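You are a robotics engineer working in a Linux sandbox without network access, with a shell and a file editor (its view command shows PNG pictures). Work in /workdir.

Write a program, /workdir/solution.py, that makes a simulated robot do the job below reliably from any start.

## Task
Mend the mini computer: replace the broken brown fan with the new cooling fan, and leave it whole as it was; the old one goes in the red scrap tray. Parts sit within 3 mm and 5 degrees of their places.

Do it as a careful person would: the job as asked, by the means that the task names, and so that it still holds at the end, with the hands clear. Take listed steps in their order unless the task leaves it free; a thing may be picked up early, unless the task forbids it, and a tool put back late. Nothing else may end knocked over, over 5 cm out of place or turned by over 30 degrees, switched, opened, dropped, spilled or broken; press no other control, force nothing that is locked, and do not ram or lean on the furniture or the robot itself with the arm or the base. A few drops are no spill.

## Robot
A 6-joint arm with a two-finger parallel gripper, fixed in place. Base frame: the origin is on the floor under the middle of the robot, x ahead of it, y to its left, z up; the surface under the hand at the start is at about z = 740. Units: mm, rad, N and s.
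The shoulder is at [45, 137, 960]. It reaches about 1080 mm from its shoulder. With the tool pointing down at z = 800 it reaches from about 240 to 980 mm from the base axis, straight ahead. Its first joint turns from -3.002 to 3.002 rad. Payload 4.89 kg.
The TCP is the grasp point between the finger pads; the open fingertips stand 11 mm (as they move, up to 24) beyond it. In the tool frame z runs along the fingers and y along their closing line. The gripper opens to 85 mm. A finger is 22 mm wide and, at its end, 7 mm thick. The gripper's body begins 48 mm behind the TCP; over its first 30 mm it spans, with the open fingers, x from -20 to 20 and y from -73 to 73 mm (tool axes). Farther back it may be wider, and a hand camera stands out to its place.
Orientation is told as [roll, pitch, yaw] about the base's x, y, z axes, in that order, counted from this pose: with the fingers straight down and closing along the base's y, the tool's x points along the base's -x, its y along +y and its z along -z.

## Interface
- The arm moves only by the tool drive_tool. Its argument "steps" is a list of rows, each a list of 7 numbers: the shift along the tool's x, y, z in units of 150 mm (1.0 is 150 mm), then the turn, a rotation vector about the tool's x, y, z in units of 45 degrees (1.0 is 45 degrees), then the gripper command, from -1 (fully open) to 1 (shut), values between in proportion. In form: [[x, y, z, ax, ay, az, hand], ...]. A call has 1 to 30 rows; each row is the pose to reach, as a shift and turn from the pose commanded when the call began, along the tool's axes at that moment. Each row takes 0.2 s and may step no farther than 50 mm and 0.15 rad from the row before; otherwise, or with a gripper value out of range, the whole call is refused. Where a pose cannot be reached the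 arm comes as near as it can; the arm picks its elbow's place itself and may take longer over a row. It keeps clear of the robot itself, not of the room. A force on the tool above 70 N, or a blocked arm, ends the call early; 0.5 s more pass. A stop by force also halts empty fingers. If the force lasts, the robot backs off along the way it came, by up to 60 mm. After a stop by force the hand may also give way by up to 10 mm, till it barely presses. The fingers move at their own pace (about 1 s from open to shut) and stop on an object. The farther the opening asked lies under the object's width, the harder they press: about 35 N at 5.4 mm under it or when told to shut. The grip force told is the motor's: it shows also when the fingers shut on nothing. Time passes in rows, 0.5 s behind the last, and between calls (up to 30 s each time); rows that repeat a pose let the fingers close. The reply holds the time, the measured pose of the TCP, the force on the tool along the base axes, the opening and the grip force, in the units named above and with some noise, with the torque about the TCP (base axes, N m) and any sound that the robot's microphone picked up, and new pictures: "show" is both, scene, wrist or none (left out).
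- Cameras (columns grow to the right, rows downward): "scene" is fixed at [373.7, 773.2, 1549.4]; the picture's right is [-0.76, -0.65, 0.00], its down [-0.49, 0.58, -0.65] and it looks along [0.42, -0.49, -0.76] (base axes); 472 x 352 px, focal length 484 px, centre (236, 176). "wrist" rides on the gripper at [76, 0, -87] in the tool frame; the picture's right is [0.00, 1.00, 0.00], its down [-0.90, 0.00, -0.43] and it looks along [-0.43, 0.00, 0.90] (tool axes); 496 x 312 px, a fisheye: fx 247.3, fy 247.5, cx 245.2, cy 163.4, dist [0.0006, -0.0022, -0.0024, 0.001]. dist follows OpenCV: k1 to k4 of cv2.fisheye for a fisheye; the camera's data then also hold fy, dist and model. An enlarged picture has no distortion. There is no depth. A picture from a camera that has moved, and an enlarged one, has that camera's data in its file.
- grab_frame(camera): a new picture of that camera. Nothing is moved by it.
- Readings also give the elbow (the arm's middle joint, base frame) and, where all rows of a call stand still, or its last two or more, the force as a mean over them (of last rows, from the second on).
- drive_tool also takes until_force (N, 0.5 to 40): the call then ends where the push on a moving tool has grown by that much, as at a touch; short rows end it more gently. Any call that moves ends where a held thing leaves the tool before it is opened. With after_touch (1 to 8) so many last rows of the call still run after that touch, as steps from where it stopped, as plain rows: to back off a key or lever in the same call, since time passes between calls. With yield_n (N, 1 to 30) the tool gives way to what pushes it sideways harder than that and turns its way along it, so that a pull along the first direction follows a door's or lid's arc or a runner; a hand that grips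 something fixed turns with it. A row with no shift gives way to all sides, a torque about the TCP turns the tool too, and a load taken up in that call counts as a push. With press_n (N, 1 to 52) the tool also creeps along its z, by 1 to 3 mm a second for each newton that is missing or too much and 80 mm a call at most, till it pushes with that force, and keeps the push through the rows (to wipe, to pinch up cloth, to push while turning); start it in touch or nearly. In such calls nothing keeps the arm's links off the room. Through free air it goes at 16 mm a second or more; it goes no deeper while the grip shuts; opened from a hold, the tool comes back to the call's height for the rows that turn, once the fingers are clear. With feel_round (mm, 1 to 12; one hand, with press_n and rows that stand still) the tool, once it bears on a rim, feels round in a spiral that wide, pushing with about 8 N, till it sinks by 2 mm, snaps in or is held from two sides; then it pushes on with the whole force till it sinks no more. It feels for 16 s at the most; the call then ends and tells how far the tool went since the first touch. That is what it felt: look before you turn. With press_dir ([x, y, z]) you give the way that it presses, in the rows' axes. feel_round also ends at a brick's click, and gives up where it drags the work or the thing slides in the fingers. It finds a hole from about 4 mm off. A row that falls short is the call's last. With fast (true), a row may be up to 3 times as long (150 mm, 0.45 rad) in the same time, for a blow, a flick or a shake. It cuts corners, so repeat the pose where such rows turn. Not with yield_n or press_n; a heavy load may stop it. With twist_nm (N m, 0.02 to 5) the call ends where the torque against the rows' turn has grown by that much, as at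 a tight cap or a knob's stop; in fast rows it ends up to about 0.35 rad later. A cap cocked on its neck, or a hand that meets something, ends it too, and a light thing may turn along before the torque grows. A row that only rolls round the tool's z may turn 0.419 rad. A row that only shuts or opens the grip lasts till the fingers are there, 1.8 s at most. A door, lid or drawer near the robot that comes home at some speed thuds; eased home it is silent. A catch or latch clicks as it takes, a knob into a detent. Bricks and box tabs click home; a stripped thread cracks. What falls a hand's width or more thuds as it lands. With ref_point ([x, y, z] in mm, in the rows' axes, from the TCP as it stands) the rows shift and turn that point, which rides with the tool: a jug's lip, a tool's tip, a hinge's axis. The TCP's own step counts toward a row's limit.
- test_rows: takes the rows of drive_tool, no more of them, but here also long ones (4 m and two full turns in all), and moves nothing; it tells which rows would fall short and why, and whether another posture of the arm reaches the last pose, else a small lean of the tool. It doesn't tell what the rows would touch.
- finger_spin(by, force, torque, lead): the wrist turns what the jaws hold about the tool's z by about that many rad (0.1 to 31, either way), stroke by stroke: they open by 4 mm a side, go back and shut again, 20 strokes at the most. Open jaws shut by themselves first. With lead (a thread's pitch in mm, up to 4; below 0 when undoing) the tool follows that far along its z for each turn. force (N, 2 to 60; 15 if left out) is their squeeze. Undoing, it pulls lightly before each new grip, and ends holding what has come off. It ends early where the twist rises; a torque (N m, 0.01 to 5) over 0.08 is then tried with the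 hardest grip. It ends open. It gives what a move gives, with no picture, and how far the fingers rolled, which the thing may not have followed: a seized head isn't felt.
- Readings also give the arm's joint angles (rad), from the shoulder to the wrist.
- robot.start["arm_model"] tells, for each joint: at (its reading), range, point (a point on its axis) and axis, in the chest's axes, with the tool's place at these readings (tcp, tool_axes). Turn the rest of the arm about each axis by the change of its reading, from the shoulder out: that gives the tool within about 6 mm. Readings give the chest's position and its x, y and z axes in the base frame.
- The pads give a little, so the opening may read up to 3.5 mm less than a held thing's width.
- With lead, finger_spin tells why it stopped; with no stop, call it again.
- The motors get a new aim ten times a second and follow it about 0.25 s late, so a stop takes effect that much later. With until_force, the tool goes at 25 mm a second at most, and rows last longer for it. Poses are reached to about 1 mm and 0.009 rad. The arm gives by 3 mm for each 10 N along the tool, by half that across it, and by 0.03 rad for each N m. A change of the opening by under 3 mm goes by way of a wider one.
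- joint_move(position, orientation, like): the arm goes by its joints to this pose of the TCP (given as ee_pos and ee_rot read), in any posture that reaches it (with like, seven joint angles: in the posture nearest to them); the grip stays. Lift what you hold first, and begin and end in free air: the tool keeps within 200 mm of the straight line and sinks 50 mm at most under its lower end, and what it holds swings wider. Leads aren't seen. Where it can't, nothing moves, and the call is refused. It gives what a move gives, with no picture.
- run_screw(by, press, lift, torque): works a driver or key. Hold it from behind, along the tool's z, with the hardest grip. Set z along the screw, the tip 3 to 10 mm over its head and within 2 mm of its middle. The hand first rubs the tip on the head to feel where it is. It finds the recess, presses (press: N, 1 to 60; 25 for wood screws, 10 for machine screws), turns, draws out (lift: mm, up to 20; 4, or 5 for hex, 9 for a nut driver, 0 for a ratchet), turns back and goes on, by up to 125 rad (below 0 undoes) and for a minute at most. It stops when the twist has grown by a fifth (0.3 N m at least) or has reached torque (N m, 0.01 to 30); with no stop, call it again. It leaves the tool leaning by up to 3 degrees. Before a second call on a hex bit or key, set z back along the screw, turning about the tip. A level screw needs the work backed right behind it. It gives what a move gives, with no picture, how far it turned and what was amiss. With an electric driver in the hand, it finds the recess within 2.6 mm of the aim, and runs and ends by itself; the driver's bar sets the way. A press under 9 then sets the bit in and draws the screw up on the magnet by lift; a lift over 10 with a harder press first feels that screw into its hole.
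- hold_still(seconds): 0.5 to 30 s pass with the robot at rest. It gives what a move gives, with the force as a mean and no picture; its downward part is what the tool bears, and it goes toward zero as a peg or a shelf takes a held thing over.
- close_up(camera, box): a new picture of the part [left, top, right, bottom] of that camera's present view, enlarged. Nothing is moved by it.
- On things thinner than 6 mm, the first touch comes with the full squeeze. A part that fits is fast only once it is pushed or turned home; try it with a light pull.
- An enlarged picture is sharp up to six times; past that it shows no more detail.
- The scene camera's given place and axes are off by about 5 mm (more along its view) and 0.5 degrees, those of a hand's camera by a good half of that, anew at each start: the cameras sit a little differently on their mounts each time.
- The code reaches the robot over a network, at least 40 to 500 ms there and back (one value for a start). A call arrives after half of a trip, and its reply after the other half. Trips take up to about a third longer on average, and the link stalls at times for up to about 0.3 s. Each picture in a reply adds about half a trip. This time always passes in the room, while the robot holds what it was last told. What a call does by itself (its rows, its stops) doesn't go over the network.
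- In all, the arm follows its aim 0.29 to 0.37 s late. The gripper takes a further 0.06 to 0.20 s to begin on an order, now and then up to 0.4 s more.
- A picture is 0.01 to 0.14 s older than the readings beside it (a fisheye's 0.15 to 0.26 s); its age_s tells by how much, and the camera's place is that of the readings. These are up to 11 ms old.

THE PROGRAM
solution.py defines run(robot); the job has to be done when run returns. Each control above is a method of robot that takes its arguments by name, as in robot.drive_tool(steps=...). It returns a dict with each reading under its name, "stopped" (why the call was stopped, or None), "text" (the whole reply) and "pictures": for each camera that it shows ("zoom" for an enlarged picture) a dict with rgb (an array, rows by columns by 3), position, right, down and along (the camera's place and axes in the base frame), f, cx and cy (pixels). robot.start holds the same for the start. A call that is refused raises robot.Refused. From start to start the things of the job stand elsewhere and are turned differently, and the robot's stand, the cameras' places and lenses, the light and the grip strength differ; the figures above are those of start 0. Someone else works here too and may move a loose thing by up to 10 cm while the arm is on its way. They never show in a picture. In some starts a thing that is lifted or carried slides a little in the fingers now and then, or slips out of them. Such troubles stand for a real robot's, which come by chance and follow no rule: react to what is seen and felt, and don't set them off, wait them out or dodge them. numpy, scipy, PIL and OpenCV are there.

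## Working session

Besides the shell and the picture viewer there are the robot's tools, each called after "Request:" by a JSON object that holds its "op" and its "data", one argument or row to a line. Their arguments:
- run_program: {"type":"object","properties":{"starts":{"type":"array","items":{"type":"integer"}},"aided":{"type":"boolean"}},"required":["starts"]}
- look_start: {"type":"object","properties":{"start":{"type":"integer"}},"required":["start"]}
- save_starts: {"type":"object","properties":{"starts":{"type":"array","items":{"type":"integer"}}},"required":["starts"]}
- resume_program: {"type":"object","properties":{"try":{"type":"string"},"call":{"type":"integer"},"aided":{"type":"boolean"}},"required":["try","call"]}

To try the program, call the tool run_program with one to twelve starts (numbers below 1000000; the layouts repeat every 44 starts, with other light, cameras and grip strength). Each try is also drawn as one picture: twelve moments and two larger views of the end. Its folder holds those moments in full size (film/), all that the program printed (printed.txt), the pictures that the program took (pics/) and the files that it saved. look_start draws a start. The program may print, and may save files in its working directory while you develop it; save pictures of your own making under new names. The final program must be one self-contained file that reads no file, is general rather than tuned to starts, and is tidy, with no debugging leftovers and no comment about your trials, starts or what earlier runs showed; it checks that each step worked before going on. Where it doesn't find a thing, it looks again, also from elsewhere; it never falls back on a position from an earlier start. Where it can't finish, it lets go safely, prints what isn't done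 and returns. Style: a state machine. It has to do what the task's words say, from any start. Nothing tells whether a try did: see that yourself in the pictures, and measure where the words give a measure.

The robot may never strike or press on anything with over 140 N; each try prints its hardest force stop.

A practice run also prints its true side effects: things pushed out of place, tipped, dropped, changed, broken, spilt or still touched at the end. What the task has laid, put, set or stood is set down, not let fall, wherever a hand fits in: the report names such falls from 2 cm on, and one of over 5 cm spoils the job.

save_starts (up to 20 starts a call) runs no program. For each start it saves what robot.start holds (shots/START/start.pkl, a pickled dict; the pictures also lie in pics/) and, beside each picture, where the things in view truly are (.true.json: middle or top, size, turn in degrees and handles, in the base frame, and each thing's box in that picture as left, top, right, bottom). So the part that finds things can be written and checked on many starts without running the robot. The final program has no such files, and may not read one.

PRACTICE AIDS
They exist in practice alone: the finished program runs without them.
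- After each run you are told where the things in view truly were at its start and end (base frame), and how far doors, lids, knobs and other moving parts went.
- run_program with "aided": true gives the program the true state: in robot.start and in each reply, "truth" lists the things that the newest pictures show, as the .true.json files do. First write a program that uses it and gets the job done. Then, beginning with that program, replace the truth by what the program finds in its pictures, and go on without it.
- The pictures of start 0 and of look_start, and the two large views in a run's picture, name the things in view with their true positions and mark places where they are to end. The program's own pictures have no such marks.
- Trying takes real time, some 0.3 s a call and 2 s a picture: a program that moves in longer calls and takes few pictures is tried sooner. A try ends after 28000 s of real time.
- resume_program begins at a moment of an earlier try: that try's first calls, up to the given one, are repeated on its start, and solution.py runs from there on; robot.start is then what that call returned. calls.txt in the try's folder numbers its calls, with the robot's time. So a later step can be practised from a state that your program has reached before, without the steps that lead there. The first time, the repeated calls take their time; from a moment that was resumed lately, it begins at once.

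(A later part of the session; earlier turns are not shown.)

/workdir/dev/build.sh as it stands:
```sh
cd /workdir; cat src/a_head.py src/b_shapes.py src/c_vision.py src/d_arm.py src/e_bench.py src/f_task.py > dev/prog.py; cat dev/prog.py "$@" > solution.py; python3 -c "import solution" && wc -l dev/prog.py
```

```bash
cd /workdir && cat src/c_vision.py src/d_arm.py
```

```text
# ------------------------------------------------------------------------------------------ vision

# Ranges of log(red / blue), of the excess of green and of brightness, all relative to the table.
COLOURS = {
    "table": [((-0.13, 0.10), (-0.07, 0.07), (-0.9, 0.6))],
    "grey": [((0.09, 0.42), (-0.12, 0.08), (-4.0, -0.2))],
    "black": [((0.09, 0.45), (-0.12, 0.08), (-4.0, -0.65))],
    "white": [((0.16, 0.44), (-0.08, 0.08), (-0.4, 1.5))],
    "tan": [((0.42, 0.80), (-0.07, 0.12), (-2.0, 0.6))],
    "blue": [((-2.0, -0.42), (-0.06, 0.20), (-2.4, 0.6)), ((-0.6, -0.19), (-0.14, 0.05), (-0.9, 0.6))],
    "navy": [((-1.5, -0.2), (-0.25, 0.05), (-2.2, 0.0))],
    "red": [((0.9, 3.0), (-1.2, -0.3), (-2.6, 0.3))],
    "green": [((-0.8, 0.6), (0.2, 1.5), (-3.0, 0.3))],
}
EDGE_DIRECTIONS = 8


class View:
    """A picture with its camera, and with the known things that block the sight."""

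    def __init__(self, picture, mount=UPRIGHT, table_colour=None, blockers=(), case=None):
        self.picture, self.table_colour, self.blockers, self.case = picture, table_colour, blockers, case
        self.rgb = picture["rgb"].astype(np.float32)
        self.size = np.array(self.rgb.shape[1::-1])
        self.told = np.eye(4)
        self.told[:3] = np.c_[picture["right"], picture["down"], picture["along"], picture["position"]]
        self.camera = self.told @ mount
        self.masks = {}

    def project(self, points, camera=None):
        """The pixels at which these points appear."""
        camera, lens = self.camera if camera is None else camera, self.picture
        x, y, z = np.moveaxis((points - camera[:3, 3]) @ camera[:3, :3], -1, 0)
        if lens.get("model") == "fisheye":
            off_axis = np.hypot(x, y) + 1e-9
            angle = np.arctan2(off_axis, z)
            scale = angle * np.polyval([*lens["dist"][::-1], 1], angle ** 2) / off_axis
        else:
            scale = 1 / np.maximum(z, 1.0)
        u, v = lens["cx"] + lens["f"] * x * scale, lens["cy"] + lens.get("fy", lens["f"]) * y * scale
        return np.stack([u, v], axis=-1) - 0.5

    def eye(self, poses):
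        """The camera's place in the frame of each pose."""
        return np.einsum("...ji,...j->...i", poses[..., :3, :3], self.camera[:3, 3] - poses[..., :3, 3])

    @cached_property
    def clear(self):
        """True where the picture is not blocked, and false along its border."""
        blocked = np.ones(self.rgb.shape[:2], np.uint8)
        blocked[4:-4, 4:-4] = 0
        for pose, box in self.blockers:
            pixels = self.project(apply(pose, box_points(box + [[-1], [1]], 25)))
            cv2.fillConvexPoly(blocked, cv2.convexHull(pixels.clip(-9999, 9999).astype(np.int32)), 1)
        return blocked == 0

    def behind_wall(self, points):
        """True for points whose line of sight passes through a wall of the case."""
        local, eye = apply(np.linalg.inv(self.case), points), self.eye(self.case)
        at_rim = local + (eye - local) * np.maximum(CASE.half[2] - local[..., 2:], 0) / (eye[2] - local[..., 2:])
        starts_within, ends_within = ((abs(p[..., :2]) < CASE.half[:2] - 2).all(axis=-1) for p in (local, at_rim))
        return starts_within != ends_within

    def spot(self, points):
        """The pixels of these points, their rows and columns, and whether the camera can see them."""
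        pixels = self.project(points)
        columns, rows = np.moveaxis(np.rint(pixels.clip(0, self.size - 1)).astype(int), -1, 0)
        clear = self.clear[rows, columns]
        return pixels, (rows, columns), clear if self.case is None else clear & ~self.behind_wall(points)

    def mask(self, colour):
        """How well each pixel has this colour, from 0 to 1."""
        if colour not in self.masks:
            smooth = cv2.GaussianBlur(self.rgb, (0, 0), 0.8)
            red, green, blue = np.moveaxis(np.log((smooth + 4) / (self.table_colour + 4)), -1, 0)
            values = np.stack([red - blue, green - (red + blue) / 2, (red + green + blue) / 3], axis=-1)[..., None, :]
            low, high = np.moveaxis(COLOURS[colour], -1, 0)
            depth = np.minimum(values - low, high - values).min(axis=-1).max(axis=-1)
            self.masks[colour] = np.clip(0.5 + depth / 0.06, 0, 1)
        return self.masks[colour]

    @cached_property
    def edge_distance(self):
        """For each direction, how far each pixel is from an edge that runs that way."""
        smooth = np.log(cv2.GaussianBlur(self.rgb, (0, 0), 1.0) + 16) * 1000
        dx, dy = cv2.Sobel(smooth, -1, 1, 0), cv2.Sobel(smooth, -1, 0, 1)
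        channel = np.hypot(dx, dy).argmax(axis=2)[..., None]
        dx, dy = (np.take_along_axis(d, channel, 2)[..., 0] for d in (dx, dy))
        edges = cv2.Canny(dx.astype(np.int16), dy.astype(np.int16), 130, 220, L2gradient=True) > 0
        runs = np.arctan2(dx, -dy)
        near = [abs(wrap(2 * (runs - k * np.pi / EDGE_DIRECTIONS))) < 2.1 * np.pi / EDGE_DIRECTIONS
                for k in range(EDGE_DIRECTIONS)]
        return np.array([cv2.distanceTransform((~(edges & n)).astype(np.uint8), cv2.DIST_L2, 3) for n in near])

    def outline(self, shape, poses):
        """Like spot, for a shape's edge points; also their directions, and which of them face the camera."""
        points, along, face, other = np.moveaxis(shape.edges, 1, 0)
        eye = self.eye(poses)
        facing = (eye @ face.T > (points * face).sum(1)) ^ (eye @ other.T > (points * other).sum(1))
        pixels, at, clear = self.spot(apply(poses, points))
        return pixels, at, clear, self.project(apply(poses, points + along)) - pixels, facing

    def edge_tally(self, shape, poses, tolerance):
        """For each pose: how many edge points lie on the picture's edges, are in sight, and face the camera."""
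        _, at, clear, along, facing = self.outline(shape, poses)
        direction = np.rint(np.arctan2(along[..., 1], along[..., 0]) * EDGE_DIRECTIONS / np.pi).astype(int)
        reach = np.maximum(1.5, tolerance * self.picture["f"] / np.linalg.norm(self.eye(poses), axis=-1))
        near = np.exp(-0.5 * (self.edge_distance[(direction % EDGE_DIRECTIONS, *at)] / reach[..., None]) ** 2)
        return np.sum([near * facing * clear, facing * clear, facing], axis=-1)

    def colour_tally(self, shape, poses):
        """For each pose: how many patches have their colour, are in sight, and face the camera."""
        tally, eye = 0, self.eye(poses)
        for colour, patches in shape.patches.items():
            points, face = np.moveaxis(patches, 1, 0)
            facing = eye @ face.T >= (points * face).sum(1)
            _, at, clear = self.spot(apply(poses, points))
            tally = tally + np.sum([self.mask(colour)[at] * facing * clear, facing * clear, facing], axis=-1)
        return tally

    def match(self, shape, pose, reach):
        """The shape's edge points, the pixels of the sharpest edge near each, and the normals there."""
        pixels, _, clear, along, facing = self.outline(shape, pose)
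        along /= np.linalg.norm(along, axis=1, keepdims=True) + 1e-9
        normals = along[:, ::-1] * [-1, 1]
        offsets = np.arange(-reach - 1, reach + 1.1, 0.5)
        across = pixels[:, None] + normals[:, None] * offsets[:, None]
        profiles = sum(cv2.remap(self.rgb, (across + k * along[:, None]).astype(np.float32), None, cv2.INTER_LINEAR)
                       for k in (-1, 0, 1)) / 3
        slopes = np.linalg.norm(profiles[:, 2:] - profiles[:, :-2], axis=2)
        best = slopes[:, 1:-1].argmax(axis=1) + 1
        before, peak, after = (slopes[np.arange(len(best)), best + k] for k in (-1, 0, 1))
        offset = offsets[best + 1] + 0.25 * (before - after) / np.minimum(before - 2 * peak + after, -1e-6)
        good = facing & clear & (peak > 3) & (peak >= np.maximum(before, after))
        return shape.edges[good, 0], (pixels + normals * offset[:, None])[good], normals[good]

    def misfit(self, matches, pose, camera=None):
        points, pixels, normals = matches
        return ((self.project(apply(pose, points), camera) - pixels) * normals).sum(1)


def share_of(tallies):
    """The share of right points among those in sight; too few in sight count as wrong."""
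    right, in_sight, facing = sum(tallies)
    return right / np.maximum(in_sight, 0.4 * facing + 1)


def colour_score(shape, views, poses):
    return share_of(view.colour_tally(shape, poses) for view in views)


def score(shape, views, poses, tolerance=0.3):
    """How well each pose explains the views to within so many mm, from 0 to 1."""
    edges = share_of(view.edge_tally(shape, poses, tolerance) for view in views)
    return edges + shape.colour_weight * (colour_score(shape, views, poses) - edges)


def best_of(poses, count, rate):
    """So many poses with the highest rating, best first."""
    ratings = np.concatenate([rate(poses[k:k + 1000]) for k in range(0, len(poses), 1000)])
    return poses[np.argsort(-ratings)[:count]]


def moved(pose, change):
    """A pose shifted and turned along its own axes."""
    return pose @ frame(change[..., :3], change[..., 3:])


def straying(guess, spread, poses):
    """A penalty for each pose that grows with its distance from a guess, counted in spreads."""
    offsets = between(guess, poses)
    changes = np.c_[offsets[:, :3, 3], turn_of(offsets)]
    return 0.02 * ((changes / np.add(spread, 1e-6)) ** 2).sum(axis=1)


def search(shape, views, guesses, spread, penalty=lambda poses: 0, count=500, rounds=9):
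    """The best pose near the guesses, by a swarm that draws together; spread is in the shape's own axes."""
    spread, swarm = np.array(spread, float), guesses.reshape(-1, 4, 4)
    widest = max(spread[:3].max(), spread[3:].max() * shape.radius / 2, 1.0)
    for k, size in enumerate(widest * (0.3 / widest) ** np.linspace(0, 1, rounds)):
        step = np.minimum(spread, np.repeat([size, 2 * size / shape.radius], 3))
        fresh = count * (3 if k == 0 else 1)
        swarm = np.r_[swarm, moved(RANDOM.choice(swarm, fresh), RANDOM.normal(size=(fresh, 6)) * step)]
        swarm = best_of(swarm, count // 20, lambda p: score(shape, views, p, min(0.6 * size, 4)) - penalty(p))
    return swarm[0]


def refine(shape, views, pose, spread):
    """The pose that lays the shape's edges on the pictures' edges to a fraction of a pixel."""
    spread, change = np.array(spread, float), np.zeros(6)
    for reach in (4, 2, 2):
        matches = [v.match(shape, moved(pose, change * spread), reach) for v in views]

        def errors(x):
            return np.concatenate([v.misfit(m, moved(pose, x * spread)) for v, m in zip(views, matches)] + [0.3 * x])

        change = least_squares(errors, change, bounds=(-2, 2), loss="cauchy", f_scale=0.5, max_nfev=20).x
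    return moved(pose, change * spread)


def fit(shape, views, guess, spread):
    """The shape's pose near a guess, and its score."""
    penalty = partial(straying, guess, spread)
    starts = guess, search(shape, views, guess, spread, penalty)
    poses = np.array([refine(shape, views, start, spread) for start in starts])
    scores = score(shape, views, poses)
    best = np.argmax(scores - penalty(poses))
    return poses[best], scores[best]


def work_area(step, height, near=300, far=1030):
    """Points of a level grid in front of the robot."""
    x, y = np.meshgrid(np.arange(0, far + 60, step), np.arange(-far, far, step))
    radius = np.hypot(x - 60, y)
    return np.c_[x.ravel(), y.ravel(), np.full(x.size, height)][((radius > near) & (radius < far)).ravel()]


def sightings(shape, view, height, count=3):
    """The likeliest upright poses of a shape at this height, anywhere within reach."""
    step = shape.radius / 7
    places = work_area(step, height)
    places = best_of(frame(places, np.zeros_like(places)), 800, partial(colour_score, shape, [view]))
    poses = np.array([places @ level(0, 0, 0, yaw) for yaw in np.arange(0, 2 * np.pi / len(shape.alike), 0.2)])
    scores = np.array([score(shape, [view], turned, step / 2) for turned in poses])
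    found = []
    while len(found) < count and scores.max() > 0.45:
        best = poses.reshape(-1, 4, 4)[scores.argmax()]
        scores[np.linalg.norm(poses[..., :3, 3] - best[:3, 3], axis=-1) < shape.radius / 2] = 0
        found.append(search(shape, [view], best, (step / 2, step / 2, 0, 0, 0, 0.1), count=200, rounds=5))
    return found


def fit_fallen(shape, views, around, reach, count=12000):
    """The pose and score of a part that lies any way up within reach of a place."""
    results = []
    for attitude in shape.attitudes:
        places = around + RANDOM.uniform(-1, 1, (count, 3)) * (reach, reach, min(reach, 45))
        for _ in range(3):
            poses = frame(places, RANDOM.uniform(0, 2 * np.pi, (count, 1)) * UP) @ attitude
            poses = poses @ frame(turn=RANDOM.normal(size=(count, 3)) * RANDOM.uniform(0, 0.5, (count, 1)))
            poses[:, 2, 3] = np.maximum(poses[:, 2, 3], TABLE_Z + shape.rest_height(poses))
            poses = best_of(poses, count // 10, partial(colour_score, shape, views))
            poses = best_of(poses, 60, partial(score, shape, views, tolerance=4))
            places = RANDOM.choice(poses[:, :3, 3], count) + RANDOM.normal(size=(count, 3)) * 6
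        rough = search(shape, views, poses, (5, 5, 5, 0.2, 0.2, 0.2), count=800)
        results.append(fit(shape, views, rough, (3, 3, 3, 0.15, 0.15, 0.15)))
    return max(results, key=lambda result: result[1])


def table_colour(view):
    """The commonest colour in the part of the work area that the view shows."""
    _, at, clear = view.spot(work_area(20, TABLE_Z, 450, 850))
    colours = cv2.blur(view.rgb, (3, 3))[at][clear] + 4
    hues = np.log(colours[:, :2] / colours[:, 2:])
    alike = np.linalg.norm(hues[:, None] - hues, axis=2) < 0.04
    return np.median(colours[alike[alike.sum(axis=1).argmax()]], axis=0) - 4


def calibrate(views, poses):
    """The hand camera's mounting error, from views of the closed lid and its pose in each.

    Also gives the lid's pose that all views agree on, and the misfit that remains, in pixels.
    """
    mount_spread, lid_spread = np.array([3, 3, 5, 0.008, 0.008, 0.008]), np.array([10, 10, 0, 0, 0, 0.05])
    start = level(*poses[-1][:2, 3], TABLE_Z + CASE.half[2] + SEATS[LID][2, 3], yaw_of(poses[-1]))
    matches = [v.match(LID, pose, 2) for v, pose in zip(views, poses)]

    def unpack(x):
        return moved(UPRIGHT, x[:6] * mount_spread), moved(start, x[6:] * lid_spread)

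    def errors(x):
        mount, lid = unpack(x)
        return np.concatenate([v.misfit(m, lid, v.told @ mount) for v, m in zip(views, matches)] + [0.1 * x])

    best = least_squares(errors, np.zeros(12), loss="soft_l1", f_scale=0.3)
    return *unpack(best.x), np.percentile(abs(best.fun), 75)


# --------------------------------------------------------------------------------------------- arm

BASE_AXIS = np.array([60.0, 0.0, 0.0])
SHOULDER_Z, ARM_LENGTH, WRIST_OFFSET = 960.0, 815.5, 134.0
HAND_TO_TOOL = np.array([-1.0, 1.0, -1.0])


class Trouble(Exception):
    """A step did not go as planned."""


def polar(pose):
    """Radius, azimuth, height, the wrist's twist from its middle, and the lean of a hand pose."""
    x, y, z = pose[:3, 3] - BASE_AXIS
    radius, azimuth, yaw = np.hypot(x, y), np.arctan2(y, x), yaw_of(pose)
    twist = wrap(yaw - azimuth + np.arcsin(min(WRIST_OFFSET / radius, 1)))
    lean = turn_of(level(0, 0, 0, -azimuth) @ pose @ level(0, 0, 0, azimuth - yaw))
    return np.array([radius, azimuth, z, twist, *lean[:2]])


def from_polar(radius, azimuth, z, twist=0.0, roll=0.0, pitch=0.0):
    turn = level(0, 0, 0, twist - np.arcsin(WRIST_OFFSET / radius))
    return level(*BASE_AXIS, azimuth) @ frame((radius, 0, z), (roll, pitch, 0)) @ turn


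def wrist_of(pose):
    return pose[:3, 3] + 242 * pose[:3, 2] - BASE_AXIS


def meets_body(pose):
    return np.hypot(*wrist_of(pose)[:2]) < 320


def posture(pose):
    """How much higher the arm can bring the hand from this pose, and the angle of its last joint."""
    up, wrist = pose[:3, 2], wrist_of(pose)
    heading = np.arctan2(wrist[1], wrist[0]) - np.arcsin(min(WRIST_OFFSET / np.hypot(*wrist[:2]), 1))
    out, across, _ = level(0, 0, 0, heading)[:3, :3].T
    ahead = np.cross(across, up)
    ahead /= np.linalg.norm(ahead)
    forearm_end = wrist - 100 * ahead
    room = SHOULDER_Z + np.sqrt(max(ARM_LENGTH ** 2 - (forearm_end @ out) ** 2, 0)) - forearm_end[2]
    return room, np.arctan2(np.cross(ahead, pose[:3, 0]) @ up, ahead @ pose[:3, 0])


def headroom(pose):
    return posture(pose)[0]


def at_height(pose, z):
    """The pose at this height, or as high as the arm reaches there."""
    return lifted(pose, min(z - pose[2, 3], headroom(pose)))


class Arm:
    """Moves the hand and keeps track of its commanded pose, from which the rows are counted."""

    def __init__(self, robot):
        self.robot, self.reading = robot, robot.start
        self.aim, self.grip, self.sounds = self.pose, -1.0, ""

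    @property
    def pose(self):
        return frame(self.reading["ee_pos"], Rotation.from_euler("xyz", self.reading["ee_rot"]).as_rotvec())

    @property
    def opening(self):
        return self.reading["opening"]

    def note(self, reading):
        self.reading = reading
        self.sounds += str(reading.get("heard") or "")

    def drive(self, poses, **options):
        """Run rows through these poses; gives the reason why they were stopped, if they were."""
        steps = [between(self.aim, pose) for pose in poses]
        rows = [[*(HAND_TO_TOOL * s[:3, 3] / 150), *(HAND_TO_TOOL * turn_of(s) * 4 / np.pi), self.grip] for s in steps]
        self.note(self.robot.drive_tool(steps=np.array(rows).tolist(), **options))
        self.aim = poses[-1]
        if any(key.startswith("out of reach") for key in self.reading) and not self.reading["stopped"]:
            self.regain_aim()
            if distance(self.aim, poses[-1]) > 6:
                raise Trouble("the arm does not reach there")
        return self.reading["stopped"]

    def regain_aim(self):
        """After a stop the commanded pose is only roughly known; a joint move to a given pose fixes it."""
        self.aim, reading = self.pose, self.reading
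        with suppress(self.robot.Refused):
            self.note(self.robot.joint_move(position=reading["ee_pos"], orientation=reading["ee_rot"],
                                            like=reading["joint angles"]))

    def move(self, goal, step=40.0):
        """Go through free air, starting and ending gently and keeping the wrist within its range."""
        start, first, last = self.aim, polar(self.aim), polar(goal)

        def along(share):
            radius, azimuth, z = polar(level(*start[:3, 3] + share * (goal[:3, 3] - start[:3, 3])))[:3]
            turns = first[3:] + share * (last - first)[3:]
            return from_polar(max(radius, min(first[0], last[0], 400)), azimuth, z, *turns)

        probes = [along(share) for share in np.linspace(0, 1, 11)]
        pace = max(max(distance(a, b) / step, angle_between(a, b) / 0.135) for a, b in zip(probes, probes[1:]))
        count = int(15 * pace) + 2
        if count > 28:
            self.move(along(0.5), step)
            self.move(goal, step)
            return
        stopped = self.drive([along(s * s * (3 - 2 * s)) for s in np.arange(1, count) / count] + [goal] * 3)
        if stopped:
            self.regain_aim()
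            raise Trouble(stopped)

    def feel(self, goal, force, step=2.0):
        """Go slowly and straight to a pose; true if the move was stopped, as by a touch with this force."""
        start, way = self.aim, between(self.aim, goal)
        change, length = np.r_[way[:3, 3], turn_of(way)], distance(start, goal)
        count = min(int(max(length / step, angle_between(start, goal) / 0.02)) + 1, 30)
        stopped = self.drive([moved(start, change * k / count) for k in range(1, count + 1)], until_force=force)
        if stopped:
            done = between(start, self.pose)[:3, 3] @ change[:3] / max(length ** 2, 1.0)
            self.aim = moved(start, change * np.clip(done, 0, 1))
        return bool(stopped)

    def open_to(self, width):
        grip = float(np.clip(1 - 2 * width / 85, -1, 1))
        if grip != self.grip:
            self.grip = grip
            self.drive([self.aim])
```

```bash
cd /workdir && cat src/e_bench.py
```

```text
# ------------------------------------------------------------------------------------------- bench

GOOD_FIT = 0.72             # the least score at which a thing counts as seen
FAIR_FIT = 0.6              # the same for a part that is seen from several sides, or between the fingers
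LOOKOUT_Z = 1020.0
FALL_REACH = 150.0          # how far from the hand a fallen part is sought


def inside(points, pose, box, margin=0.0):
    local = apply(np.linalg.inv(pose), points)
    return ((local > box[0] - margin) & (local < box[1] + margin)).all(axis=-1)


def gap_to(shape, pose, points):
    """The level distance from each point to the outline of a shape."""
    outside = abs(apply(np.linalg.inv(level(*pose[:3, 3], yaw_of(pose))), points))[..., :2] - shape.half[:2]
    return np.linalg.norm(np.maximum(outside, 0), axis=-1)


def seat_height(part):
    return TABLE_Z + CASE.half[2] + SEATS[part][2, 3]


def flattened(shape, pose):
    """The nearest pose in which a thing lies flat on the table, in the tray or on its seat."""
    heights = [TABLE_Z + shape.rest_height()]
    if shape in SEATS:
        heights += [heights[0] + TRAY_FLOOR, seat_height(shape)]
    return level(*pose[:2, 3], min(heights, key=lambda z: abs(z - pose[2, 3])), yaw_of(pose))


def lies_flat(shape, pose):
    return tilt_of(pose) < 0.05 and distance(pose, flattened(shape, pose)) < 2


class Bench:
    """What is known about the things on the table, and the ways to look for them."""

    def __init__(self, robot, arm):
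        self.robot, self.arm = robot, arm
        self.lenses = robot.start["pictures"]
        self.camera_in_hand = between(arm.pose, View(self.lenses["wrist"]).told)
        self.mounts = {"wrist": np.eye(4), "scene": np.eye(4)}
        self.depth_doubt = {"wrist": 6.0, "scene": 6.0}
        self.table_colours = {}
        self.poses = {}
        self.held, self.in_hand = None, None
        self.cells = work_area(10, TABLE_Z, 200, 1100)
        self.bare = np.zeros(len(self.cells), bool)

    def view(self, camera, reply, target=None):
        hand = self.arm.pose
        blockers = [(hand, box) for box in gripper_solids(self.arm.opening)]
        if self.held not in (None, target):
            blockers += [(hand @ self.in_hand, box) for box in self.held.solids]
        picture, = reply["pictures"].values()
        case = self.poses.get(CASE) if target in SEATS else None
        return View(picture, self.mounts[camera], self.table_colours.get(camera), blockers, case)

    def wide_view(self, camera):
        """The whole picture; the hand camera's also adds to the map of the bare table."""
        view = self.view(camera, self.robot.grab_frame(camera=camera))
        if CASE not in self.poses or camera not in self.table_colours:
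            view.table_colour = self.table_colours[camera] = table_colour(view)
        if camera == "wrist" and LID in self.poses:
            _, at, clear = view.spot(self.cells)
            self.bare |= clear & (view.mask("table")[at] > 0.5)
        return view

    def close_view(self, shape, pose, margin, camera="wrist"):
        """An enlarged picture of a shape's place; the whole picture if that place is out of sight."""
        lens = View(self.lenses[camera])
        place = self.arm.pose @ self.camera_in_hand if camera == "wrist" else lens.told
        corners = apply(pose, shape.corners)[:, None] + grid((-margin, margin), (-margin, margin), [0])
        pixels = lens.project(corners.reshape(-1, 3), place @ self.mounts[camera]).clip(0, lens.size)
        low, high = pixels.min(axis=0), pixels.max(axis=0)
        if (high - low).min() < 12:
            return self.wide_view(camera)
        return self.view(camera, self.robot.close_up(camera=camera, box=[int(v) for v in (*low, *high)]), shape)

    def record(self, shape, pose):
        """Note a pose, turned as little as may be from the last one; what lies in a case or tray goes along."""
        last = self.poses.get(shape)
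        if shape not in SEATS or lies_flat(shape, pose):
            pose = flattened(shape, pose)
        if last is not None:
            pose = min((pose @ alike for alike in shape.alike), key=partial(angle_between, last))
        if last is not None and shape not in SEATS:
            for part, place in self.poses.items():
                if part in SEATS and gap_to(shape, last, place[None, :3, 3])[0] == 0:
                    self.poses[part] = pose @ between(last, place)
        self.poses[shape] = pose

    def measure(self, shape, guess=None, spread=6.0, camera="wrist"):
        """Measure a thing that lies flat near where it is expected, without moving; true if it was seen there."""
        guess = self.poses[shape] if guess is None else guess
        view = self.close_view(shape, guess, 2 * spread + 3, camera)
        spreads = spread, spread, self.depth_doubt[camera], 0, 0, min(0.15, spread / shape.radius)
        pose, quality = fit(shape, [view], guess, spreads)
        if quality > GOOD_FIT:
            self.record(shape, lifted(pose, guess[2, 3] - pose[2, 3]))
        return quality > GOOD_FIT

    def is_still_there(self, part):
        known = self.poses[part]
        pose, quality = fit(part, [self.close_view(part, known, 10)], known, (2, 2, 2, 0.03, 0.03, 0.03))
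        return quality > FAIR_FIT and distance(pose, known) < 5

    def measure_grip(self):
        """Measure how the held part sits in the fingers; true if it was seen there."""
        hand = self.arm.pose
        guess = hand @ self.in_hand
        view = self.close_view(self.held, guess, 10)
        aligned = abs(self.in_hand[1, :3])
        pose, quality = fit(self.held, [view], guess, np.r_[6 - 5 * aligned, 0.02 + 0.13 * aligned])
        if quality > FAIR_FIT:
            self.in_hand, self.poses[self.held] = between(hand, pose), pose
        return quality > FAIR_FIT

    def scan(self, shape, camera, view=None):
        """Look for an upright thing all over a camera's picture; true if it was found."""
        view = view or self.wide_view(camera)
        heights = [TABLE_Z + shape.rest_height()]
        if shape is LID and CLIP not in self.poses:
            heights.insert(0, seat_height(LID))
        return any(self.measure(shape, pose, 5.0, camera) for z in heights for pose in sightings(shape, view, z))

    def lookouts(self, shape):
        """Hand poses from which to look for a thing: near where it was, and then all over the table."""
        known = self.poses.get(shape, next(iter(self.poses.values()), self.arm.pose))
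        radius, azimuth = polar(known)[:2]
        nearby = [(np.clip(radius - 40, 450, 760), azimuth + side) for side in (0, 0.2, -0.2)]
        others = sorted(product((500, 700), np.arange(-0.6, 1.5, 0.5)), key=lambda place: abs(place[1] - azimuth))
        return [from_polar(*place, LOOKOUT_Z) for place in nearby + others]

    def find(self, shape, most=None):
        """Look for an upright thing with both cameras, from one place after another; true if it was found."""
        for lookout in self.lookouts(shape)[:most]:
            self.arm.move(lookout)
            if self.scan(shape, "wrist") or self.scan(shape, "scene"):
                return True
        return False

    def study(self, shape):
        """Look from three sides for a thing that lies any way up near its last place; true if it was found."""
        pose, twists = level(*self.poses[shape][:2, 3], TABLE_Z + 35), [-2.1, 0.0, 2.1]
        for reach in FALL_REACH, 25.0:
            views = []
            for twist in twists:
                radius, azimuth = polar(from_polar(*polar(pose)[:3], twist) @ level(-40, 0, 0))[:2]
                self.arm.move(from_polar(np.clip(radius, 400, 850), azimuth, LOOKOUT_Z, twist))
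                views.append(self.close_view(shape, pose, reach))
            pose, quality = fit_fallen(shape, views, pose[:3, 3], reach)
            twists.reverse()
        if quality > FAIR_FIT:
            self.record(shape, pose)
        return quality > FAIR_FIT

    def skyline(self):
        """The height of the highest thing on the table."""
        tops = [apply(pose, shape.corners)[:, 2].max() for shape, pose in self.poses.items() if shape is not self.held]
        return max(tops, default=TABLE_Z)

    def crowding(self, hand, grip, ignore):
        """How many points of the hand would be in the table or in other things."""
        points = apply(hand, hand_points(grip.width, grip.opening))
        points = points[points[:, 2] < self.skyline() + 2]
        hit = points[:, 2] < TABLE_Z + 0.5
        for shape, pose in self.poses.items():
            if shape is not ignore and inside(points, pose, [-shape.half, shape.half], 1.5).any():
                for box in shape.solids:
                    hit |= inside(points, pose, box, 1.5)
        return hit.sum()

    def parking_place(self, part):
        """An upright pose on the bare table, near the part and with room all round."""
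        others = {s: p for s, p in self.poses.items() if s is not part}
        taken = ~self.bare | (np.min([gap_to(s, p, self.cells) for s, p in others.items()], axis=0) == 0)
        room = cKDTree(self.cells[taken]).query(self.cells)[0] - np.hypot(*part.half[:2])
        radius, here = np.linalg.norm((self.cells - BASE_AXIS)[:, :2], axis=1), self.poses[part][:3, 3]
        cost = np.linalg.norm(self.cells - here, axis=1) + 0.3 * radius - 4 * np.minimum(room, 50)
        for shape, share in product(set(others) - {CASE}, (0.3, 0.5, 0.7)):
            cost += 60 * (gap_to(shape, others[shape], here + share * (self.cells - here)) < part.half[0])
        cost[(room < 15) | (radius < 400) | (radius > 850)] = np.inf
        if np.isinf(cost.min()):
            raise Trouble(f"there is no room for the {part.name}")
        return level(*self.cells[cost.argmin(), :2], TABLE_Z + part.rest_height(), yaw_of(self.poses[part]))
```

```bash
cd /workdir && cat src/f_task.py
```

```text
# ---------------------------------------------------------------------------------------- handling

HOVER_Z = 852.0             # the least height from which the empty hand looks at a thing
CLEARANCE = 16.0            # how far the hand and its load pass over the highest thing on the table
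SNAP_FORCE = 20.0           # the push, in N, that takes the clip and the lid home
UNUSABLE = 100.0            # the cost of a pose that the arm cannot take


def awkwardness(hand):
    """A cost for a twisted wrist and for a leaning hand, the more so if it leans away from the robot."""
    room, twist = posture(hand)
    outward = hand[:3, 2] @ level(0, 0, 0, polar(hand)[1])[:3, 0]
    unusable = max(abs(twist), abs(polar(hand)[3])) > 2.8 or tilt_of(hand) > 0.9 or room < 10 or meets_body(hand)
    return abs(twist) + 3 * tilt_of(hand) + 6 * max(outward, 0) + UNUSABLE * unusable


class Handler:
    """Picks parts up and puts them down, looking before and checking after."""

    def __init__(self, robot):
        self.arm = Arm(robot)
        self.bench = Bench(robot, self.arm)
        self.troubles = Trouble, robot.Refused
        self.seats = {part: [seat] for part, seat in SEATS.items()}
        self.seats[NEW_FAN] = [SEATS[NEW_FAN] @ alike for alike in NEW_FAN.alike]
        self.grip = LID.grips[0]        # the grip in use, or last used
        self.failed_grips = []
        self.case_rechecked = False

    def travel_height(self, hand):
        """The height at which the hand, turned as in this pose, clears everything with what it holds."""
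        bench = self.bench
        points, least = hand_points(40, 56), HOVER_Z
        if bench.held is not None:
            points, least = np.r_[points, apply(bench.in_hand, bench.held.corners)], TABLE_Z
        return max(least, bench.skyline() + CLEARANCE - (points @ hand[2, :3]).min())

    def hover(self, hand):
        """The pose above everything from which the hand comes down to this one; None if that is out of reach."""
        height = self.travel_height(hand)
        above = at_height(hand @ level(0, 0, (height - hand[2, 3]) / max(hand[2, 2], 0.6)), height)
        return None if above[2, 3] < height - 6 or meets_body(above) else above

    def glide(self, goal):
        if not np.allclose(goal[:3], self.arm.aim[:3], atol=[0.01, 0.01, 0.01, 1.5]):
            self.arm.move(goal, 40 if self.bench.held is None else 25)
        self.check_hold()

    def rise(self):
        aim = self.arm.aim
        self.glide(lifted(aim, max(at_height(aim, self.travel_height(aim))[2, 3] - aim[2, 3], 0)))

    def travel(self, hand):
        """Rise clear of everything and go to the point from which the hand comes down to this pose."""
        above = self.hover(hand)
        if above is None:
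            raise Trouble("the arm does not reach over that place")
        self.rise()
        self.glide(above)

    def lost_hold(self):
        """True if the fingers have just lost their part."""
        bench, part = self.bench, self.bench.held
        if part is None or abs(self.arm.opening - self.grip.width) < 4:
            return False
        bench.record(part, self.arm.pose @ bench.in_hand)
        bench.held = None
        return True

    def check_hold(self):
        if self.lost_hold():
            raise Trouble("the part slipped out of the fingers")

    def hand_cost(self, hand, grip, part):
        """A cost for having the hand in this pose, with the fingers open round a part."""
        cost = awkwardness(hand)
        if cost >= UNUSABLE or self.hover(hand) is None:
            return cost + 10 * UNUSABLE
        return cost + self.bench.crowding(hand, grip, part)

    def best_grip(self, part):
        """The grip with room for the fingers that suits the arm, here and at the part's seat."""
        pose, case = self.bench.poses[part], self.bench.poses[CASE]

        def cost(grip):
            hand = pose @ grip.hand
            later = min(awkwardness(case @ seat @ grip.hand) for seat in self.seats[part])
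            failures = sum(np.allclose(failed, hand, atol=[0.1, 0.1, 0.1, 4]) for failed in self.failed_grips)
            return grip.cost + self.hand_cost(hand, grip, part) + min(later, 20) / 2 + 4 * failures

        return min((grip for grip in part.grips if tilt_of(pose @ grip.hand) < 1.3), key=cost)

    def viewpoint(self, shape):
        pose = self.bench.poses[shape]
        if shape in SEATS:
            return pose @ self.best_grip(shape).hand
        return min((pose @ level(0, 0, 20, yaw) for yaw in (np.pi / 2, -np.pi / 2)), key=awkwardness)

    def measure_from_above(self, shape):
        """Go over a thing that lies flat and measure it; true if it was seen there."""
        for _ in range(3):
            known = self.bench.poses[shape]
            self.travel(self.viewpoint(shape))
            if not self.bench.measure(shape):
                return False
            if distance(known, self.bench.poses[shape]) < 15:
                break
        return True

    def locate(self, shape):
        """Measure a thing, searching for it if it is not where it was: nearby, fallen over, and anywhere."""
        bench = self.bench
        if lies_flat(shape, bench.poses[shape]):
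            if self.measure_from_above(shape) or bench.find(shape, 1) and self.measure_from_above(shape):
                return
        self.rise()
        if not (bench.study(shape) or bench.find(shape) and bench.study(shape)):
            raise Trouble(f"the {shape.name} is nowhere to be seen")

    def pick(self, part):
        """Take a part that has just been located, and lift it clear."""
        arm, bench = self.arm, self.bench
        grip = self.grip = self.best_grip(part)
        hand = bench.poses[part] @ grip.hand
        if self.hand_cost(hand, grip, part) > 10 * UNUSABLE:
            raise Trouble(f"the hand cannot get at the {part.name}")
        self.failed_grips.append(hand)
        self.travel(hand)
        arm.open_to(grip.opening)
        if arm.feel(hand, 5, step=3) and distance(arm.pose, hand) > 3:
            raise Trouble(f"the fingers met something on their way to the {part.name}")
        if not bench.is_still_there(part):
            raise Trouble(f"the {part.name} is no longer between the fingers")
        arm.open_to(0)
        if not -4 < arm.opening - grip.width < 2:
            raise Trouble(f"the fingers missed the {part.name}")
        bench.held, bench.in_hand = part, between(arm.pose, bench.poses[part])
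        stuck = arm.feel(lifted(arm.aim, min(14, headroom(arm.aim))), 30)
        arm.sounds = ""
        self.check_hold()
        if stuck:
            self.let_go()
            raise Trouble(f"the {part.name} does not come free")
        self.failed_grips.pop()
        self.rise()
        bench.measure_grip()

    def hangs_askew(self):
        return tilt_of(self.bench.in_hand) > 0.32

    def check_straight(self):
        if self.hangs_askew():
            raise Trouble(f"the {self.bench.held.name} hangs askew and has to be taken anew")

    def hand_for(self, places):
        """The place that suits the hand best, and the hand's pose with the held part there."""
        to_hand, part = np.linalg.inv(self.bench.in_hand), self.bench.held
        best = min(places, key=lambda place: 8 * tilt_of(place) + self.hand_cost(place @ to_hand, self.grip, part))
        return best, best @ to_hand

    def lower(self, place, force, step):
        """Lower the held part to a place until it touches; gives how far above that place it stopped."""
        arm, bench = self.arm, self.bench
        goals = (lifted(place, -depth) @ np.linalg.inv(bench.in_hand) for depth in (12 + 0.6 * force, 40))
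        touched = any(arm.feel(goal, force, step) for goal in goals)
        self.check_hold()
        if abs((arm.pose @ bench.in_hand)[2, 3] - place[2, 3]) > 2:
            bench.measure_grip()
        return (arm.pose @ bench.in_hand)[2, 3] - place[2, 3] if touched else np.inf

    def let_go(self, place=None):
        """Open the fingers and draw them back; a held part is then expected at the place, if one is given."""
        arm, bench = self.arm, self.bench
        if bench.held is not None:
            bench.record(bench.held, arm.pose @ bench.in_hand if place is None else place)
            bench.held = None
        arm.open_to(self.grip.opening)
        back = min(25, headroom(arm.aim))
        if arm.aim[2, 3] < HOVER_Z and back > 1:
            arm.feel(arm.aim @ level(0, 0, back), 15, step=4)
        arm.regain_aim()

    def set_down(self, places, leeway=5.0):
        """Set the held part down in one of these poses; false if it meets something higher than the leeway."""
        place, hand = self.hand_for(places)
        self.travel(hand)
        self.bench.measure_grip()
        if self.lower(place, 4, 3) > leeway:
            self.rise()
            return False
        self.let_go(place)
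        return True

    def park(self):
        """Lay the held part on a free piece of the table, as nearly upright as the hand can."""
        bench, part = self.bench, self.bench.held
        for leeway in 5, 10, 40:
            place = bench.parking_place(part)
            places = [place @ alike for alike in part.alike]
            if self.hangs_askew():
                turns = product(np.arange(8) * np.pi / 4, np.linspace(-0.88, 0.88, 23))
                places += [level(0, 0, 0, yaw) @ frame(turn=(0, pitch, 0)) @ bench.in_hand for yaw, pitch in turns]
                for pose in places:
                    pose[:3, 3] = *place[:2, 3], TABLE_Z + part.rest_height(pose)
            if self.set_down(places, leeway):
                return
            bench.bare &= gap_to(part, place, bench.cells) > 0
        raise Trouble(f"the {part.name} cannot be set down")

    def confirm_case(self):
        """Measure the case past the held part; failing that, park the part and measure with an empty hand."""
        confirmed = self.bench.measure(CASE, spread=3.0) or self.case_rechecked
        if not confirmed:
            self.park()
            self.locate(CASE)
        self.case_rechecked = not confirmed
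        return confirmed

    def insert(self, snap_force=0):
        """Put the held part on its seat in the case, measuring anew after each miss."""
        arm, bench, part = self.arm, self.bench, self.bench.held
        for nudge in (0, 0), (0, 0), (0.8, 0.8), (-0.8, -0.8):
            self.check_straight()
            self.travel(self.hand_for([bench.poses[CASE] @ seat for seat in self.seats[part]])[1])
            if part is not LID and not self.confirm_case():
                return
            if not bench.measure_grip():
                raise Trouble(f"the {part.name} does not sit in the fingers as it should")
            self.check_straight()
            place, hand = self.hand_for([bench.poses[CASE] @ seat @ level(*nudge, 0) for seat in self.seats[part]])
            arm.feel(at_height(hand, min(arm.aim[2, 3], hand[2, 3] + 14)), 5)
            self.check_hold()
            if abs(self.lower(place, 8, 1.2)) < 2.5:
                if snap_force:
                    self.lower(place, snap_force, 1.2)
                self.let_go(place)
                return
            arm.feel(at_height(arm.aim, arm.aim[2, 3] + 8), 30)
            arm.regain_aim()
        raise Trouble(f"the {part.name} does not go onto its seat")

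    def press_home(self, part):
        """Push on a part's handle with the shut fingers."""
        arm, pose = self.arm, self.bench.poses[part]
        top = min((lifted(pose @ alike, part.half[2] + finger_length(0)) for alike in part.alike), key=awkwardness)
        self.travel(top)
        arm.open_to(0)
        arm.feel(lifted(top, -18), SNAP_FORCE, step=1.5)
        arm.feel(at_height(top, top[2, 3] + 8), 15)
        arm.regain_aim()


# ----------------------------------------------------------------------------------- state machine

class Repair(Handler):
    """Each state looks whether its step is done.  If so it names the next state; if not it works at it."""

    MOST_VISITS = 12

    def run(self):
        steps = {
            self.survey: "find the computer, the new fan and the tray",
            self.calibrate_camera: "calibrate the hand camera",
            self.open_lid: "take the lid off",
            self.look_inside: "look into the case",
            self.remove_clip: "take the fan clip off",
            self.scrap_old_fan: "put the old fan in the tray",
            self.fit_new_fan: "fit the new fan",
            self.fit_clip: "put the clip back",
            self.close_lid: "put the lid back",
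            self.inspect: "check the result",
        }
        state, visits = self.survey, Counter()
        while state is not None and visits[state] < self.MOST_VISITS:
            visits[state] += 1
            try:
                state = state()
            except self.troubles as trouble:
                print(f"Trouble with the step to {steps[state]}: {trouble}")
                self.recover()
        self.withdraw()
        if state is None:
            print("Done: the new fan is in, the computer is closed and the old fan is in the tray.")
        else:
            print("Not done:", "; ".join(list(steps.values())[list(steps).index(state):]))

    def survey(self):
        arm, bench = self.arm, self.bench
        bench.poses.clear()
        scene = bench.wide_view("scene")
        for shape in LID, TRAY, NEW_FAN:
            bench.scan(shape, "scene", scene)
        if LID not in bench.poses and not bench.find(LID):
            raise Trouble("the computer is nowhere to be seen")
        azimuth = polar(bench.poses[LID])[1]
        for radius, side in (680, 0), (520, 0.2), (520, -0.2):
            arm.move(from_polar(radius, azimuth + side, LOOKOUT_Z))
            view = bench.wide_view("wrist")
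            for shape in LID, TRAY, NEW_FAN:
                if shape not in bench.poses or (side == 0 and not bench.measure(shape, spread=10.0)):
                    bench.scan(shape, "wrist", view)
            bench.poses[CASE] = lifted(bench.poses[LID], -SEATS[LID][2, 3])
        for shape in TRAY, NEW_FAN:
            if shape not in bench.poses and not bench.find(shape):
                raise Trouble(f"the {shape.name} is nowhere to be seen")
        return self.calibrate_camera

    def calibrate_camera(self):
        bench = self.bench
        lid, views, poses = bench.poses[LID], [], []
        radius, azimuth = polar(lid)[:2]
        for back, height, turn in (50, 900, np.pi / 2), (70, 890, 0), (0, 860, 0):
            hands = [level(*from_polar(radius - back, azimuth, 800)[:3, 3], yaw_of(lid) + turn + k) for k in (0, np.pi)]
            self.arm.move(at_height(min(hands, key=awkwardness), height))
            views.append(bench.close_view(LID, lid, 15))
            pose, quality = fit(LID, views[-1:], lid, (6, 6, 6, 0.005, 0.005, 0.06))
            if quality < GOOD_FIT:
                return self.survey
            poses.append(pose)
        mount, lid, misfit = calibrate(views, poses)
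        if misfit > 0.8:
            return self.survey
        bench.mounts["wrist"], bench.depth_doubt["wrist"] = mount, 0.0
        bench.poses.update({LID: lid, CASE: lifted(lid, -SEATS[LID][2, 3])})
        return self.open_lid

    def lies_aside(self, part):
        pose, case = self.bench.poses[part], self.bench.poses[CASE]
        on_table = abs(pose[2, 3] - TABLE_Z - part.rest_height()) < 3 and tilt_of(pose) < 0.06
        return on_table and gap_to(CASE, case, pose[None, :3, 3])[0] > 5

    def is_seated(self, part):
        seat, pose = self.bench.poses[CASE] @ SEATS[part], self.bench.poses[part]
        return distance(seat, pose) < 2.2 and any(angle_between(seat @ alike, pose) < 0.05 for alike in part.alike)

    def in_tray(self, part):
        corners = apply(between(self.bench.poses[TRAY], self.bench.poses[part]), part.corners)
        return (abs(corners[:, :2]) < TRAY.half[:2] - 2).all() and corners[:, 2].min() < -5

    def open_lid(self):
        self.locate(LID)
        if self.lies_aside(LID):
            return self.look_inside
        self.pick(LID)
        self.park()
        return self.open_lid

    def look_inside(self):
        """The closed case looks the same both ways round; its insides tell which way it stands."""
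        bench = self.bench
        closed = bench.poses[CASE]
        self.travel(self.viewpoint(CASE))
        if not any(bench.measure(CASE, closed @ alike) for alike in LID.alike):
            self.locate(CASE)
        case = bench.poses[CASE]
        self.seats[LID] = [SEATS[LID] @ LID.alike[int(between(closed, case)[0, 0] < 0)]]
        bench.poses.update({part: case @ SEATS[part] for part in (CLIP, OLD_FAN)})
        return self.remove_clip

    def remove_clip(self):
        self.locate(CLIP)
        if self.lies_aside(CLIP):
            return self.scrap_old_fan
        self.pick(CLIP)
        self.park()
        return self.remove_clip

    def bin_old_fan(self):
        """Work at the old fan; true once it is seen in the tray."""
        bench = self.bench
        self.locate(OLD_FAN)
        self.locate(TRAY)
        if self.in_tray(OLD_FAN):
            return True
        if tilt_of(bench.poses[OLD_FAN]) > np.pi / 2:
            bench.poses[OLD_FAN] = bench.poses[OLD_FAN] @ UPSIDE_DOWN       # scrap may lie either way up
        self.pick(OLD_FAN)
        self.check_straight()
        middle = lifted(bench.poses[TRAY], TRAY_FLOOR - TRAY.half[2] + OLD_FAN.half[2])
        if not self.set_down([middle @ alike for alike in OLD_FAN.alike]):
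            raise Trouble("the old fan meets something above the floor of the tray")
        return False

    def scrap_old_fan(self):
        return self.fit_new_fan if self.bin_old_fan() else self.scrap_old_fan

    def fit_new_fan(self):
        self.locate(NEW_FAN)
        if self.is_seated(NEW_FAN):
            return self.fit_clip
        self.pick(NEW_FAN)
        self.insert()
        return self.fit_new_fan

    def snap_on(self, part):
        """Work at a part that snaps on; true once it is seen on its seat and was heard to snap."""
        arm = self.arm
        self.locate(part)
        if self.is_seated(part):
            if arm.sounds.rfind("snap") <= arm.sounds.rfind("pop"):
                self.press_home(part)
            if arm.sounds.rfind("snap") > arm.sounds.rfind("pop"):
                return True
        self.pick(part)
        self.insert(SNAP_FORCE)
        return False

    def fit_clip(self):
        return self.close_lid if self.snap_on(CLIP) else self.fit_clip

    def close_lid(self):
        if self.lies_aside(LID):
            self.locate(CASE)
        return self.inspect if self.snap_on(LID) else self.close_lid

    def inspect(self):
        return None if self.bin_old_fan() else self.inspect

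    def recover(self):
        """Free the hand so that the step can begin afresh: park its part, or else lower it where it is."""
        arm = self.arm
        for remedy in self.park, self.park, self.park, lambda: arm.feel(at_height(arm.aim, TABLE_Z), 4):
            if not self.lost_hold() and self.bench.held is not None:
                with suppress(*self.troubles):
                    remedy()
        with suppress(*self.troubles):
            self.let_go()

    def withdraw(self):
        with suppress(*self.troubles):
            self.rise()
            self.arm.move(from_polar(550, polar(self.arm.aim)[1], LOOKOUT_Z))
            self.arm.open_to(85)


def run(robot):
    Repair(robot).run()
```

```bash
cd /workdir && cat dev/resume.py dev/mkres.py dev/drop.py dev/par.py && python3 dev/mkres.py 025_start31 111 scrap_old_fan && sh dev/build.sh dev/hook.py dev/resume.py; ls runs | tail -20
```

```text
# ---- development: go on from a moment of an earlier try
_POSES={'lid': [[0.8435006504421936, -0.53712815296128, 0.0, 480.52672859855744], [0.53712815296128, 0.8435006504421936, 0.0, 370.3989488233701], [0.0, 0.0, 1.0, 752.0], [0.0, 0.0, 0.0, 1.0]], 'tray': [[-0.1439454568433246, -0.9895856231040174, 0.0, 811.0436034953726], [0.9895856231040173, -0.14394545684332463, 0.0, 174.19723322142306], [0.0, 0.0, 0.9999999999999998, 743.6259414524632], [0.0, 0.0, 0.0, 1.0]], 'new fan': [[0.8520452123489303, -0.5234681997153858, 0.0, 779.1167988854693], [0.5234681997153859, 0.8520452123489303, 0.0, 346.8866977052409], [0.0, 0.0, 1.0000000000000002, 748.2358654471676], [0.0, 0.0, 0.0, 1.0]], 'case': [[-0.8423039175686288, 0.5390028853805333, 0.0, 658.3574794268424], [-0.5390028853805333, -0.8423039175686289, 0.0, 525.047584522491], [0.0, 0.0, 1.0, 770.0], [0.0, 0.0, 0.0, 1.0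]], 'clip': [[0.5388639896936452, 0.8423907477215217, -0.001851692367149928, 658.8683911181552], [-0.842386431730935, 0.5388500895092376, -0.00506761003921299, 525.0522043505454], [-0.0032711232123114123, 0.004290593089768715, 0.9999854451760124, 823.6866919796304], [0.0, 0.0, 0.0, 1.0]]}
_MOUNT,_TC,_STATE=[[0.9999326517271855, 0.011480737363007682, -0.0016984344086932914, 5.6680928259276016], [-0.01148275609556029, 0.9999333704273443, -0.0011836461722219225, -0.8906374109030821], [0.0016847321119003796, 0.0012030691637559866, 0.9999978571488531, 2.8374175787134845], [0.0, 0.0, 0.0, 1.0]],[112.44444274902344, 135.22222900390625, 146.55555725097656],'remove_clip'
_run0=run
class _R2:
    def __init__(s,r):
        s._r=r; w=r.grab_frame(camera='wrist'); c=r.grab_frame(camera='scene')
        s.start=dict(r.start,pictures={**w['pictures'],**c['pictures']})
    def __getattr__(s,n): return getattr(s._r,n)
def _survey(s):
    b=s.bench; b.mounts['wrist']=np.array(_MOUNT); b.depth_doubt['wrist']=0.0; b.table_colours['wrist']=np.array(_TC,np.float32)
    for sh in (LID,TRAY,NEW_FAN,CASE,CLIP,OLD_FAN):
        if sh.name in _POSES: b.poses[sh]=np.array(_POSES[sh.name])
    b.poses.setdefault(OLD_FAN,b.poses[CASE]@SEATS[OLD_FAN])
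    for sh in LID,TRAY,CASE: b.poses[sh]=flattened(sh,b.poses[sh])
    s.arm.regain_aim(); s.arm.open_to(60); s.rise()
    for radius,side in (680,0),(520,.2),(520,-.2):
        s.arm.move(from_polar(radius,polar(b.poses[CASE])[1]+side,LOOKOUT_Z)); b.wide_view('wrist')
    return getattr(s,_STATE)
Repair.survey=_survey
def run(robot): _run0(_R2(robot))
# mkres.py run call state  -> dev/resume.py, a hook that restores the program's knowledge at that call
import sys,re,pickle,numpy as np
d,call,state='runs/'+sys.argv[1],int(sys.argv[2]),sys.argv[3]
F=pickle.load(open(d+'/fits.pkl','rb')); poses={}; lid0=None
for l in open(d+'/log.txt'):
    m=re.search(r'c(\d+) +fit#(\d+) ([a-z ]+?) +[-\d].* q (\S+)',l)
    if m and int(m[1])<=call and float(m[4])>.72:
        f=F[int(m[2])]; poses[m[3]]=f[3].tolist(); mount,tc=f[1][0][1],f[1][0][2]
open('dev/resume.py','w').write('''
# ---- development: go on from a moment of an earlier try
_POSES=%r
_MOUNT,_TC,_STATE=%r,%r,%r
_run0=run
class _R2:
    def __init__(s,r):
        s._r=r; w=r.grab_frame(camera='wrist'); c=r.grab_frame(camera='scene')
        s.start=dict(r.start,pictures={**w['pictures'],**c['pictures']})
    def __getattr__(s,n): return getattr(s._r,n)
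def _survey(s):
    b=s.bench; b.mounts['wrist']=np.array(_MOUNT); b.depth_doubt['wrist']=0.0; b.table_colours['wrist']=np.array(_TC,np.float32)
    for sh in (LID,TRAY,NEW_FAN,CASE,CLIP,OLD_FAN):
        if sh.name in _POSES: b.poses[sh]=np.array(_POSES[sh.name])
    b.poses.setdefault(OLD_FAN,b.poses[CASE]@SEATS[OLD_FAN])
    for sh in LID,TRAY,CASE: b.poses[sh]=flattened(sh,b.poses[sh])
    s.arm.regain_aim(); s.arm.open_to(60); s.rise()
    for radius,side in (680,0),(520,.2),(520,-.2):
        s.arm.move(from_polar(radius,polar(b.poses[CASE])[1]+side,LOOKOUT_Z)); b.wide_view('wrist')
    return getattr(s,_STATE)
Repair.survey=_survey
def run(robot): _run0(_R2(robot))
'''%(poses,mount.tolist(),np.array(tc).tolist(),state))

# ---- practice only: lets go of the carried part at chosen places
_D=dict(n=0,part=None,t=None); _DR=None
_drv=Arm.drive
def _drop_drive(s,poses,**o):
    global _DR
    b=_S['r'].bench
    if _DR is None: _DR=np.random.default_rng(int(abs(s.reading['ee_pos'][0]*1000+s.reading['wrist_force'][0]*100))+SALT)
    if b.held is not _D['part']:
        _D['part']=b.held
        _D['t']=_DR.uniform(*RANGE) if b.held is not None and _D['n']<MAXDROP and _DR.random()<PDROP.get(b.held.name,0) else None
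    if b.held is not None and _D['t'] is not None and len(poses)>1 and s.grip>0:
        P=[between(b.poses[TRAY if b.held is OLD_FAN and OVER_TRAY else CASE],p@b.in_hand)[:3,3] for p in [s.aim]+list(poses)]
        u=np.array([max(abs(p[0])/80,abs(p[1])/70) for p in P]); t=_D['t']
        k=None
        if t<0:
            ks=[i for i in range(1,len(P)) if u[i]<0.1 and P[i][2]-b.held.rest_height()>30+16+t*60 and P[i-1][2]-b.held.rest_height()<=30+16+t*60 or u[i]<0.1 and P[i][2]-b.held.rest_height()<=30+16+t*60<P[i-1][2]-b.held.rest_height()]
            k=ks[0]-1 if ks else None
        else:
            ks=np.nonzero((u[1:]-t)*(u[:-1]-t)<0)[0]; k=ks[0] if len(ks) else None
        if k is not None:
            _D['t']=None; _D['n']+=1
            ps=list(poses[:k+4]); ps+=[ps[-1]]*(k+4-len(ps)); ps=ps[:30]
            steps=[between(s.aim,p) for p in ps]; g=1-2*(_S['r'].grip.width+14)/85
            rows=[[*(HAND_TO_TOOL*x[:3,3]/150),*(HAND_TO_TOOL*turn_of(x)*4/np.pi),1.0 if i<k else g] for i,x in enumerate(steps)]
            _l('INDUCED',b.held.name,round(t,2),np.round(P[k+1]))
            s.note(s.robot.drive_tool(steps=np.array(rows).tolist())); s.aim=ps[-1]
            s.note(s.robot.drive_tool(steps=[[0,0,0,0,0,0,1.0]],show='scene'))
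            return 'the held thing left the tool'
    return _drv(s,poses,**o)
Arm.drive=_drop_drive
SALT=2; MAXDROP=3; OVER_TRAY=False; RANGE=(-0.3,1.4); PDROP={'lid':.35,'clip':.45,'old fan':.5,'new fan':.6}
1298 dev/prog.py
023_start133
023_start134
023_start135
024_start0
024_start28
025_start11
025_start14
025_start19
025_start2
025_start23
025_start29
025_start31
025_start34
025_start36
025_start39
025_start5
025_start8
026_start5
027_start5
028_start5
```

Request:
{"op": "resume_program", "data": {
  "try": "025_start31",
  "call": 111,
  "aided": true
}}

```text
start 31: the program ran to its end; ended at 645 s after 158 calls; force stops 0; side effects: none; picture: runs/029_start31/film.png
truly, at the start (base frame, mm): mini computer case middle [550.0, 435.0, 770.0], turned -40.0 degrees; cooling fan middle [763.0, 261.0, 747.0], turned 90.0 degrees; vented lid middle [550.0, 435.0, 805.0], turned -40.0 degrees; red scrap tray top [629.0, 131.0, 744.0], turned -54.0 degrees; red scrap tray middle [629.0, 131.0, 752.0], turned -54.0 degrees
truly, at the end (base frame, mm): mini computer case middle [549.0, 435.0, 770.0], turned -40.0 degrees; vented lid middle [549.0, 435.0, 805.0], turned 140.0 degrees; broken brown fan middle [630.0, 131.0, 751.0], turned 125.0 degrees; red scrap tray top [629.0, 131.0, 744.0], turned -54.0 degrees; red scrap tray middle [629.0, 131.0, 752.0], turned -54.0 degrees
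Trouble with the step to put the old fan in the tray: the fingers met something on their way to the old fan
Trouble with the step to put the old fan in the tray: the old fan hangs askew and has to be taken anew
Done: the new fan is in, the computer is closed and the old fan is in the tray.
```

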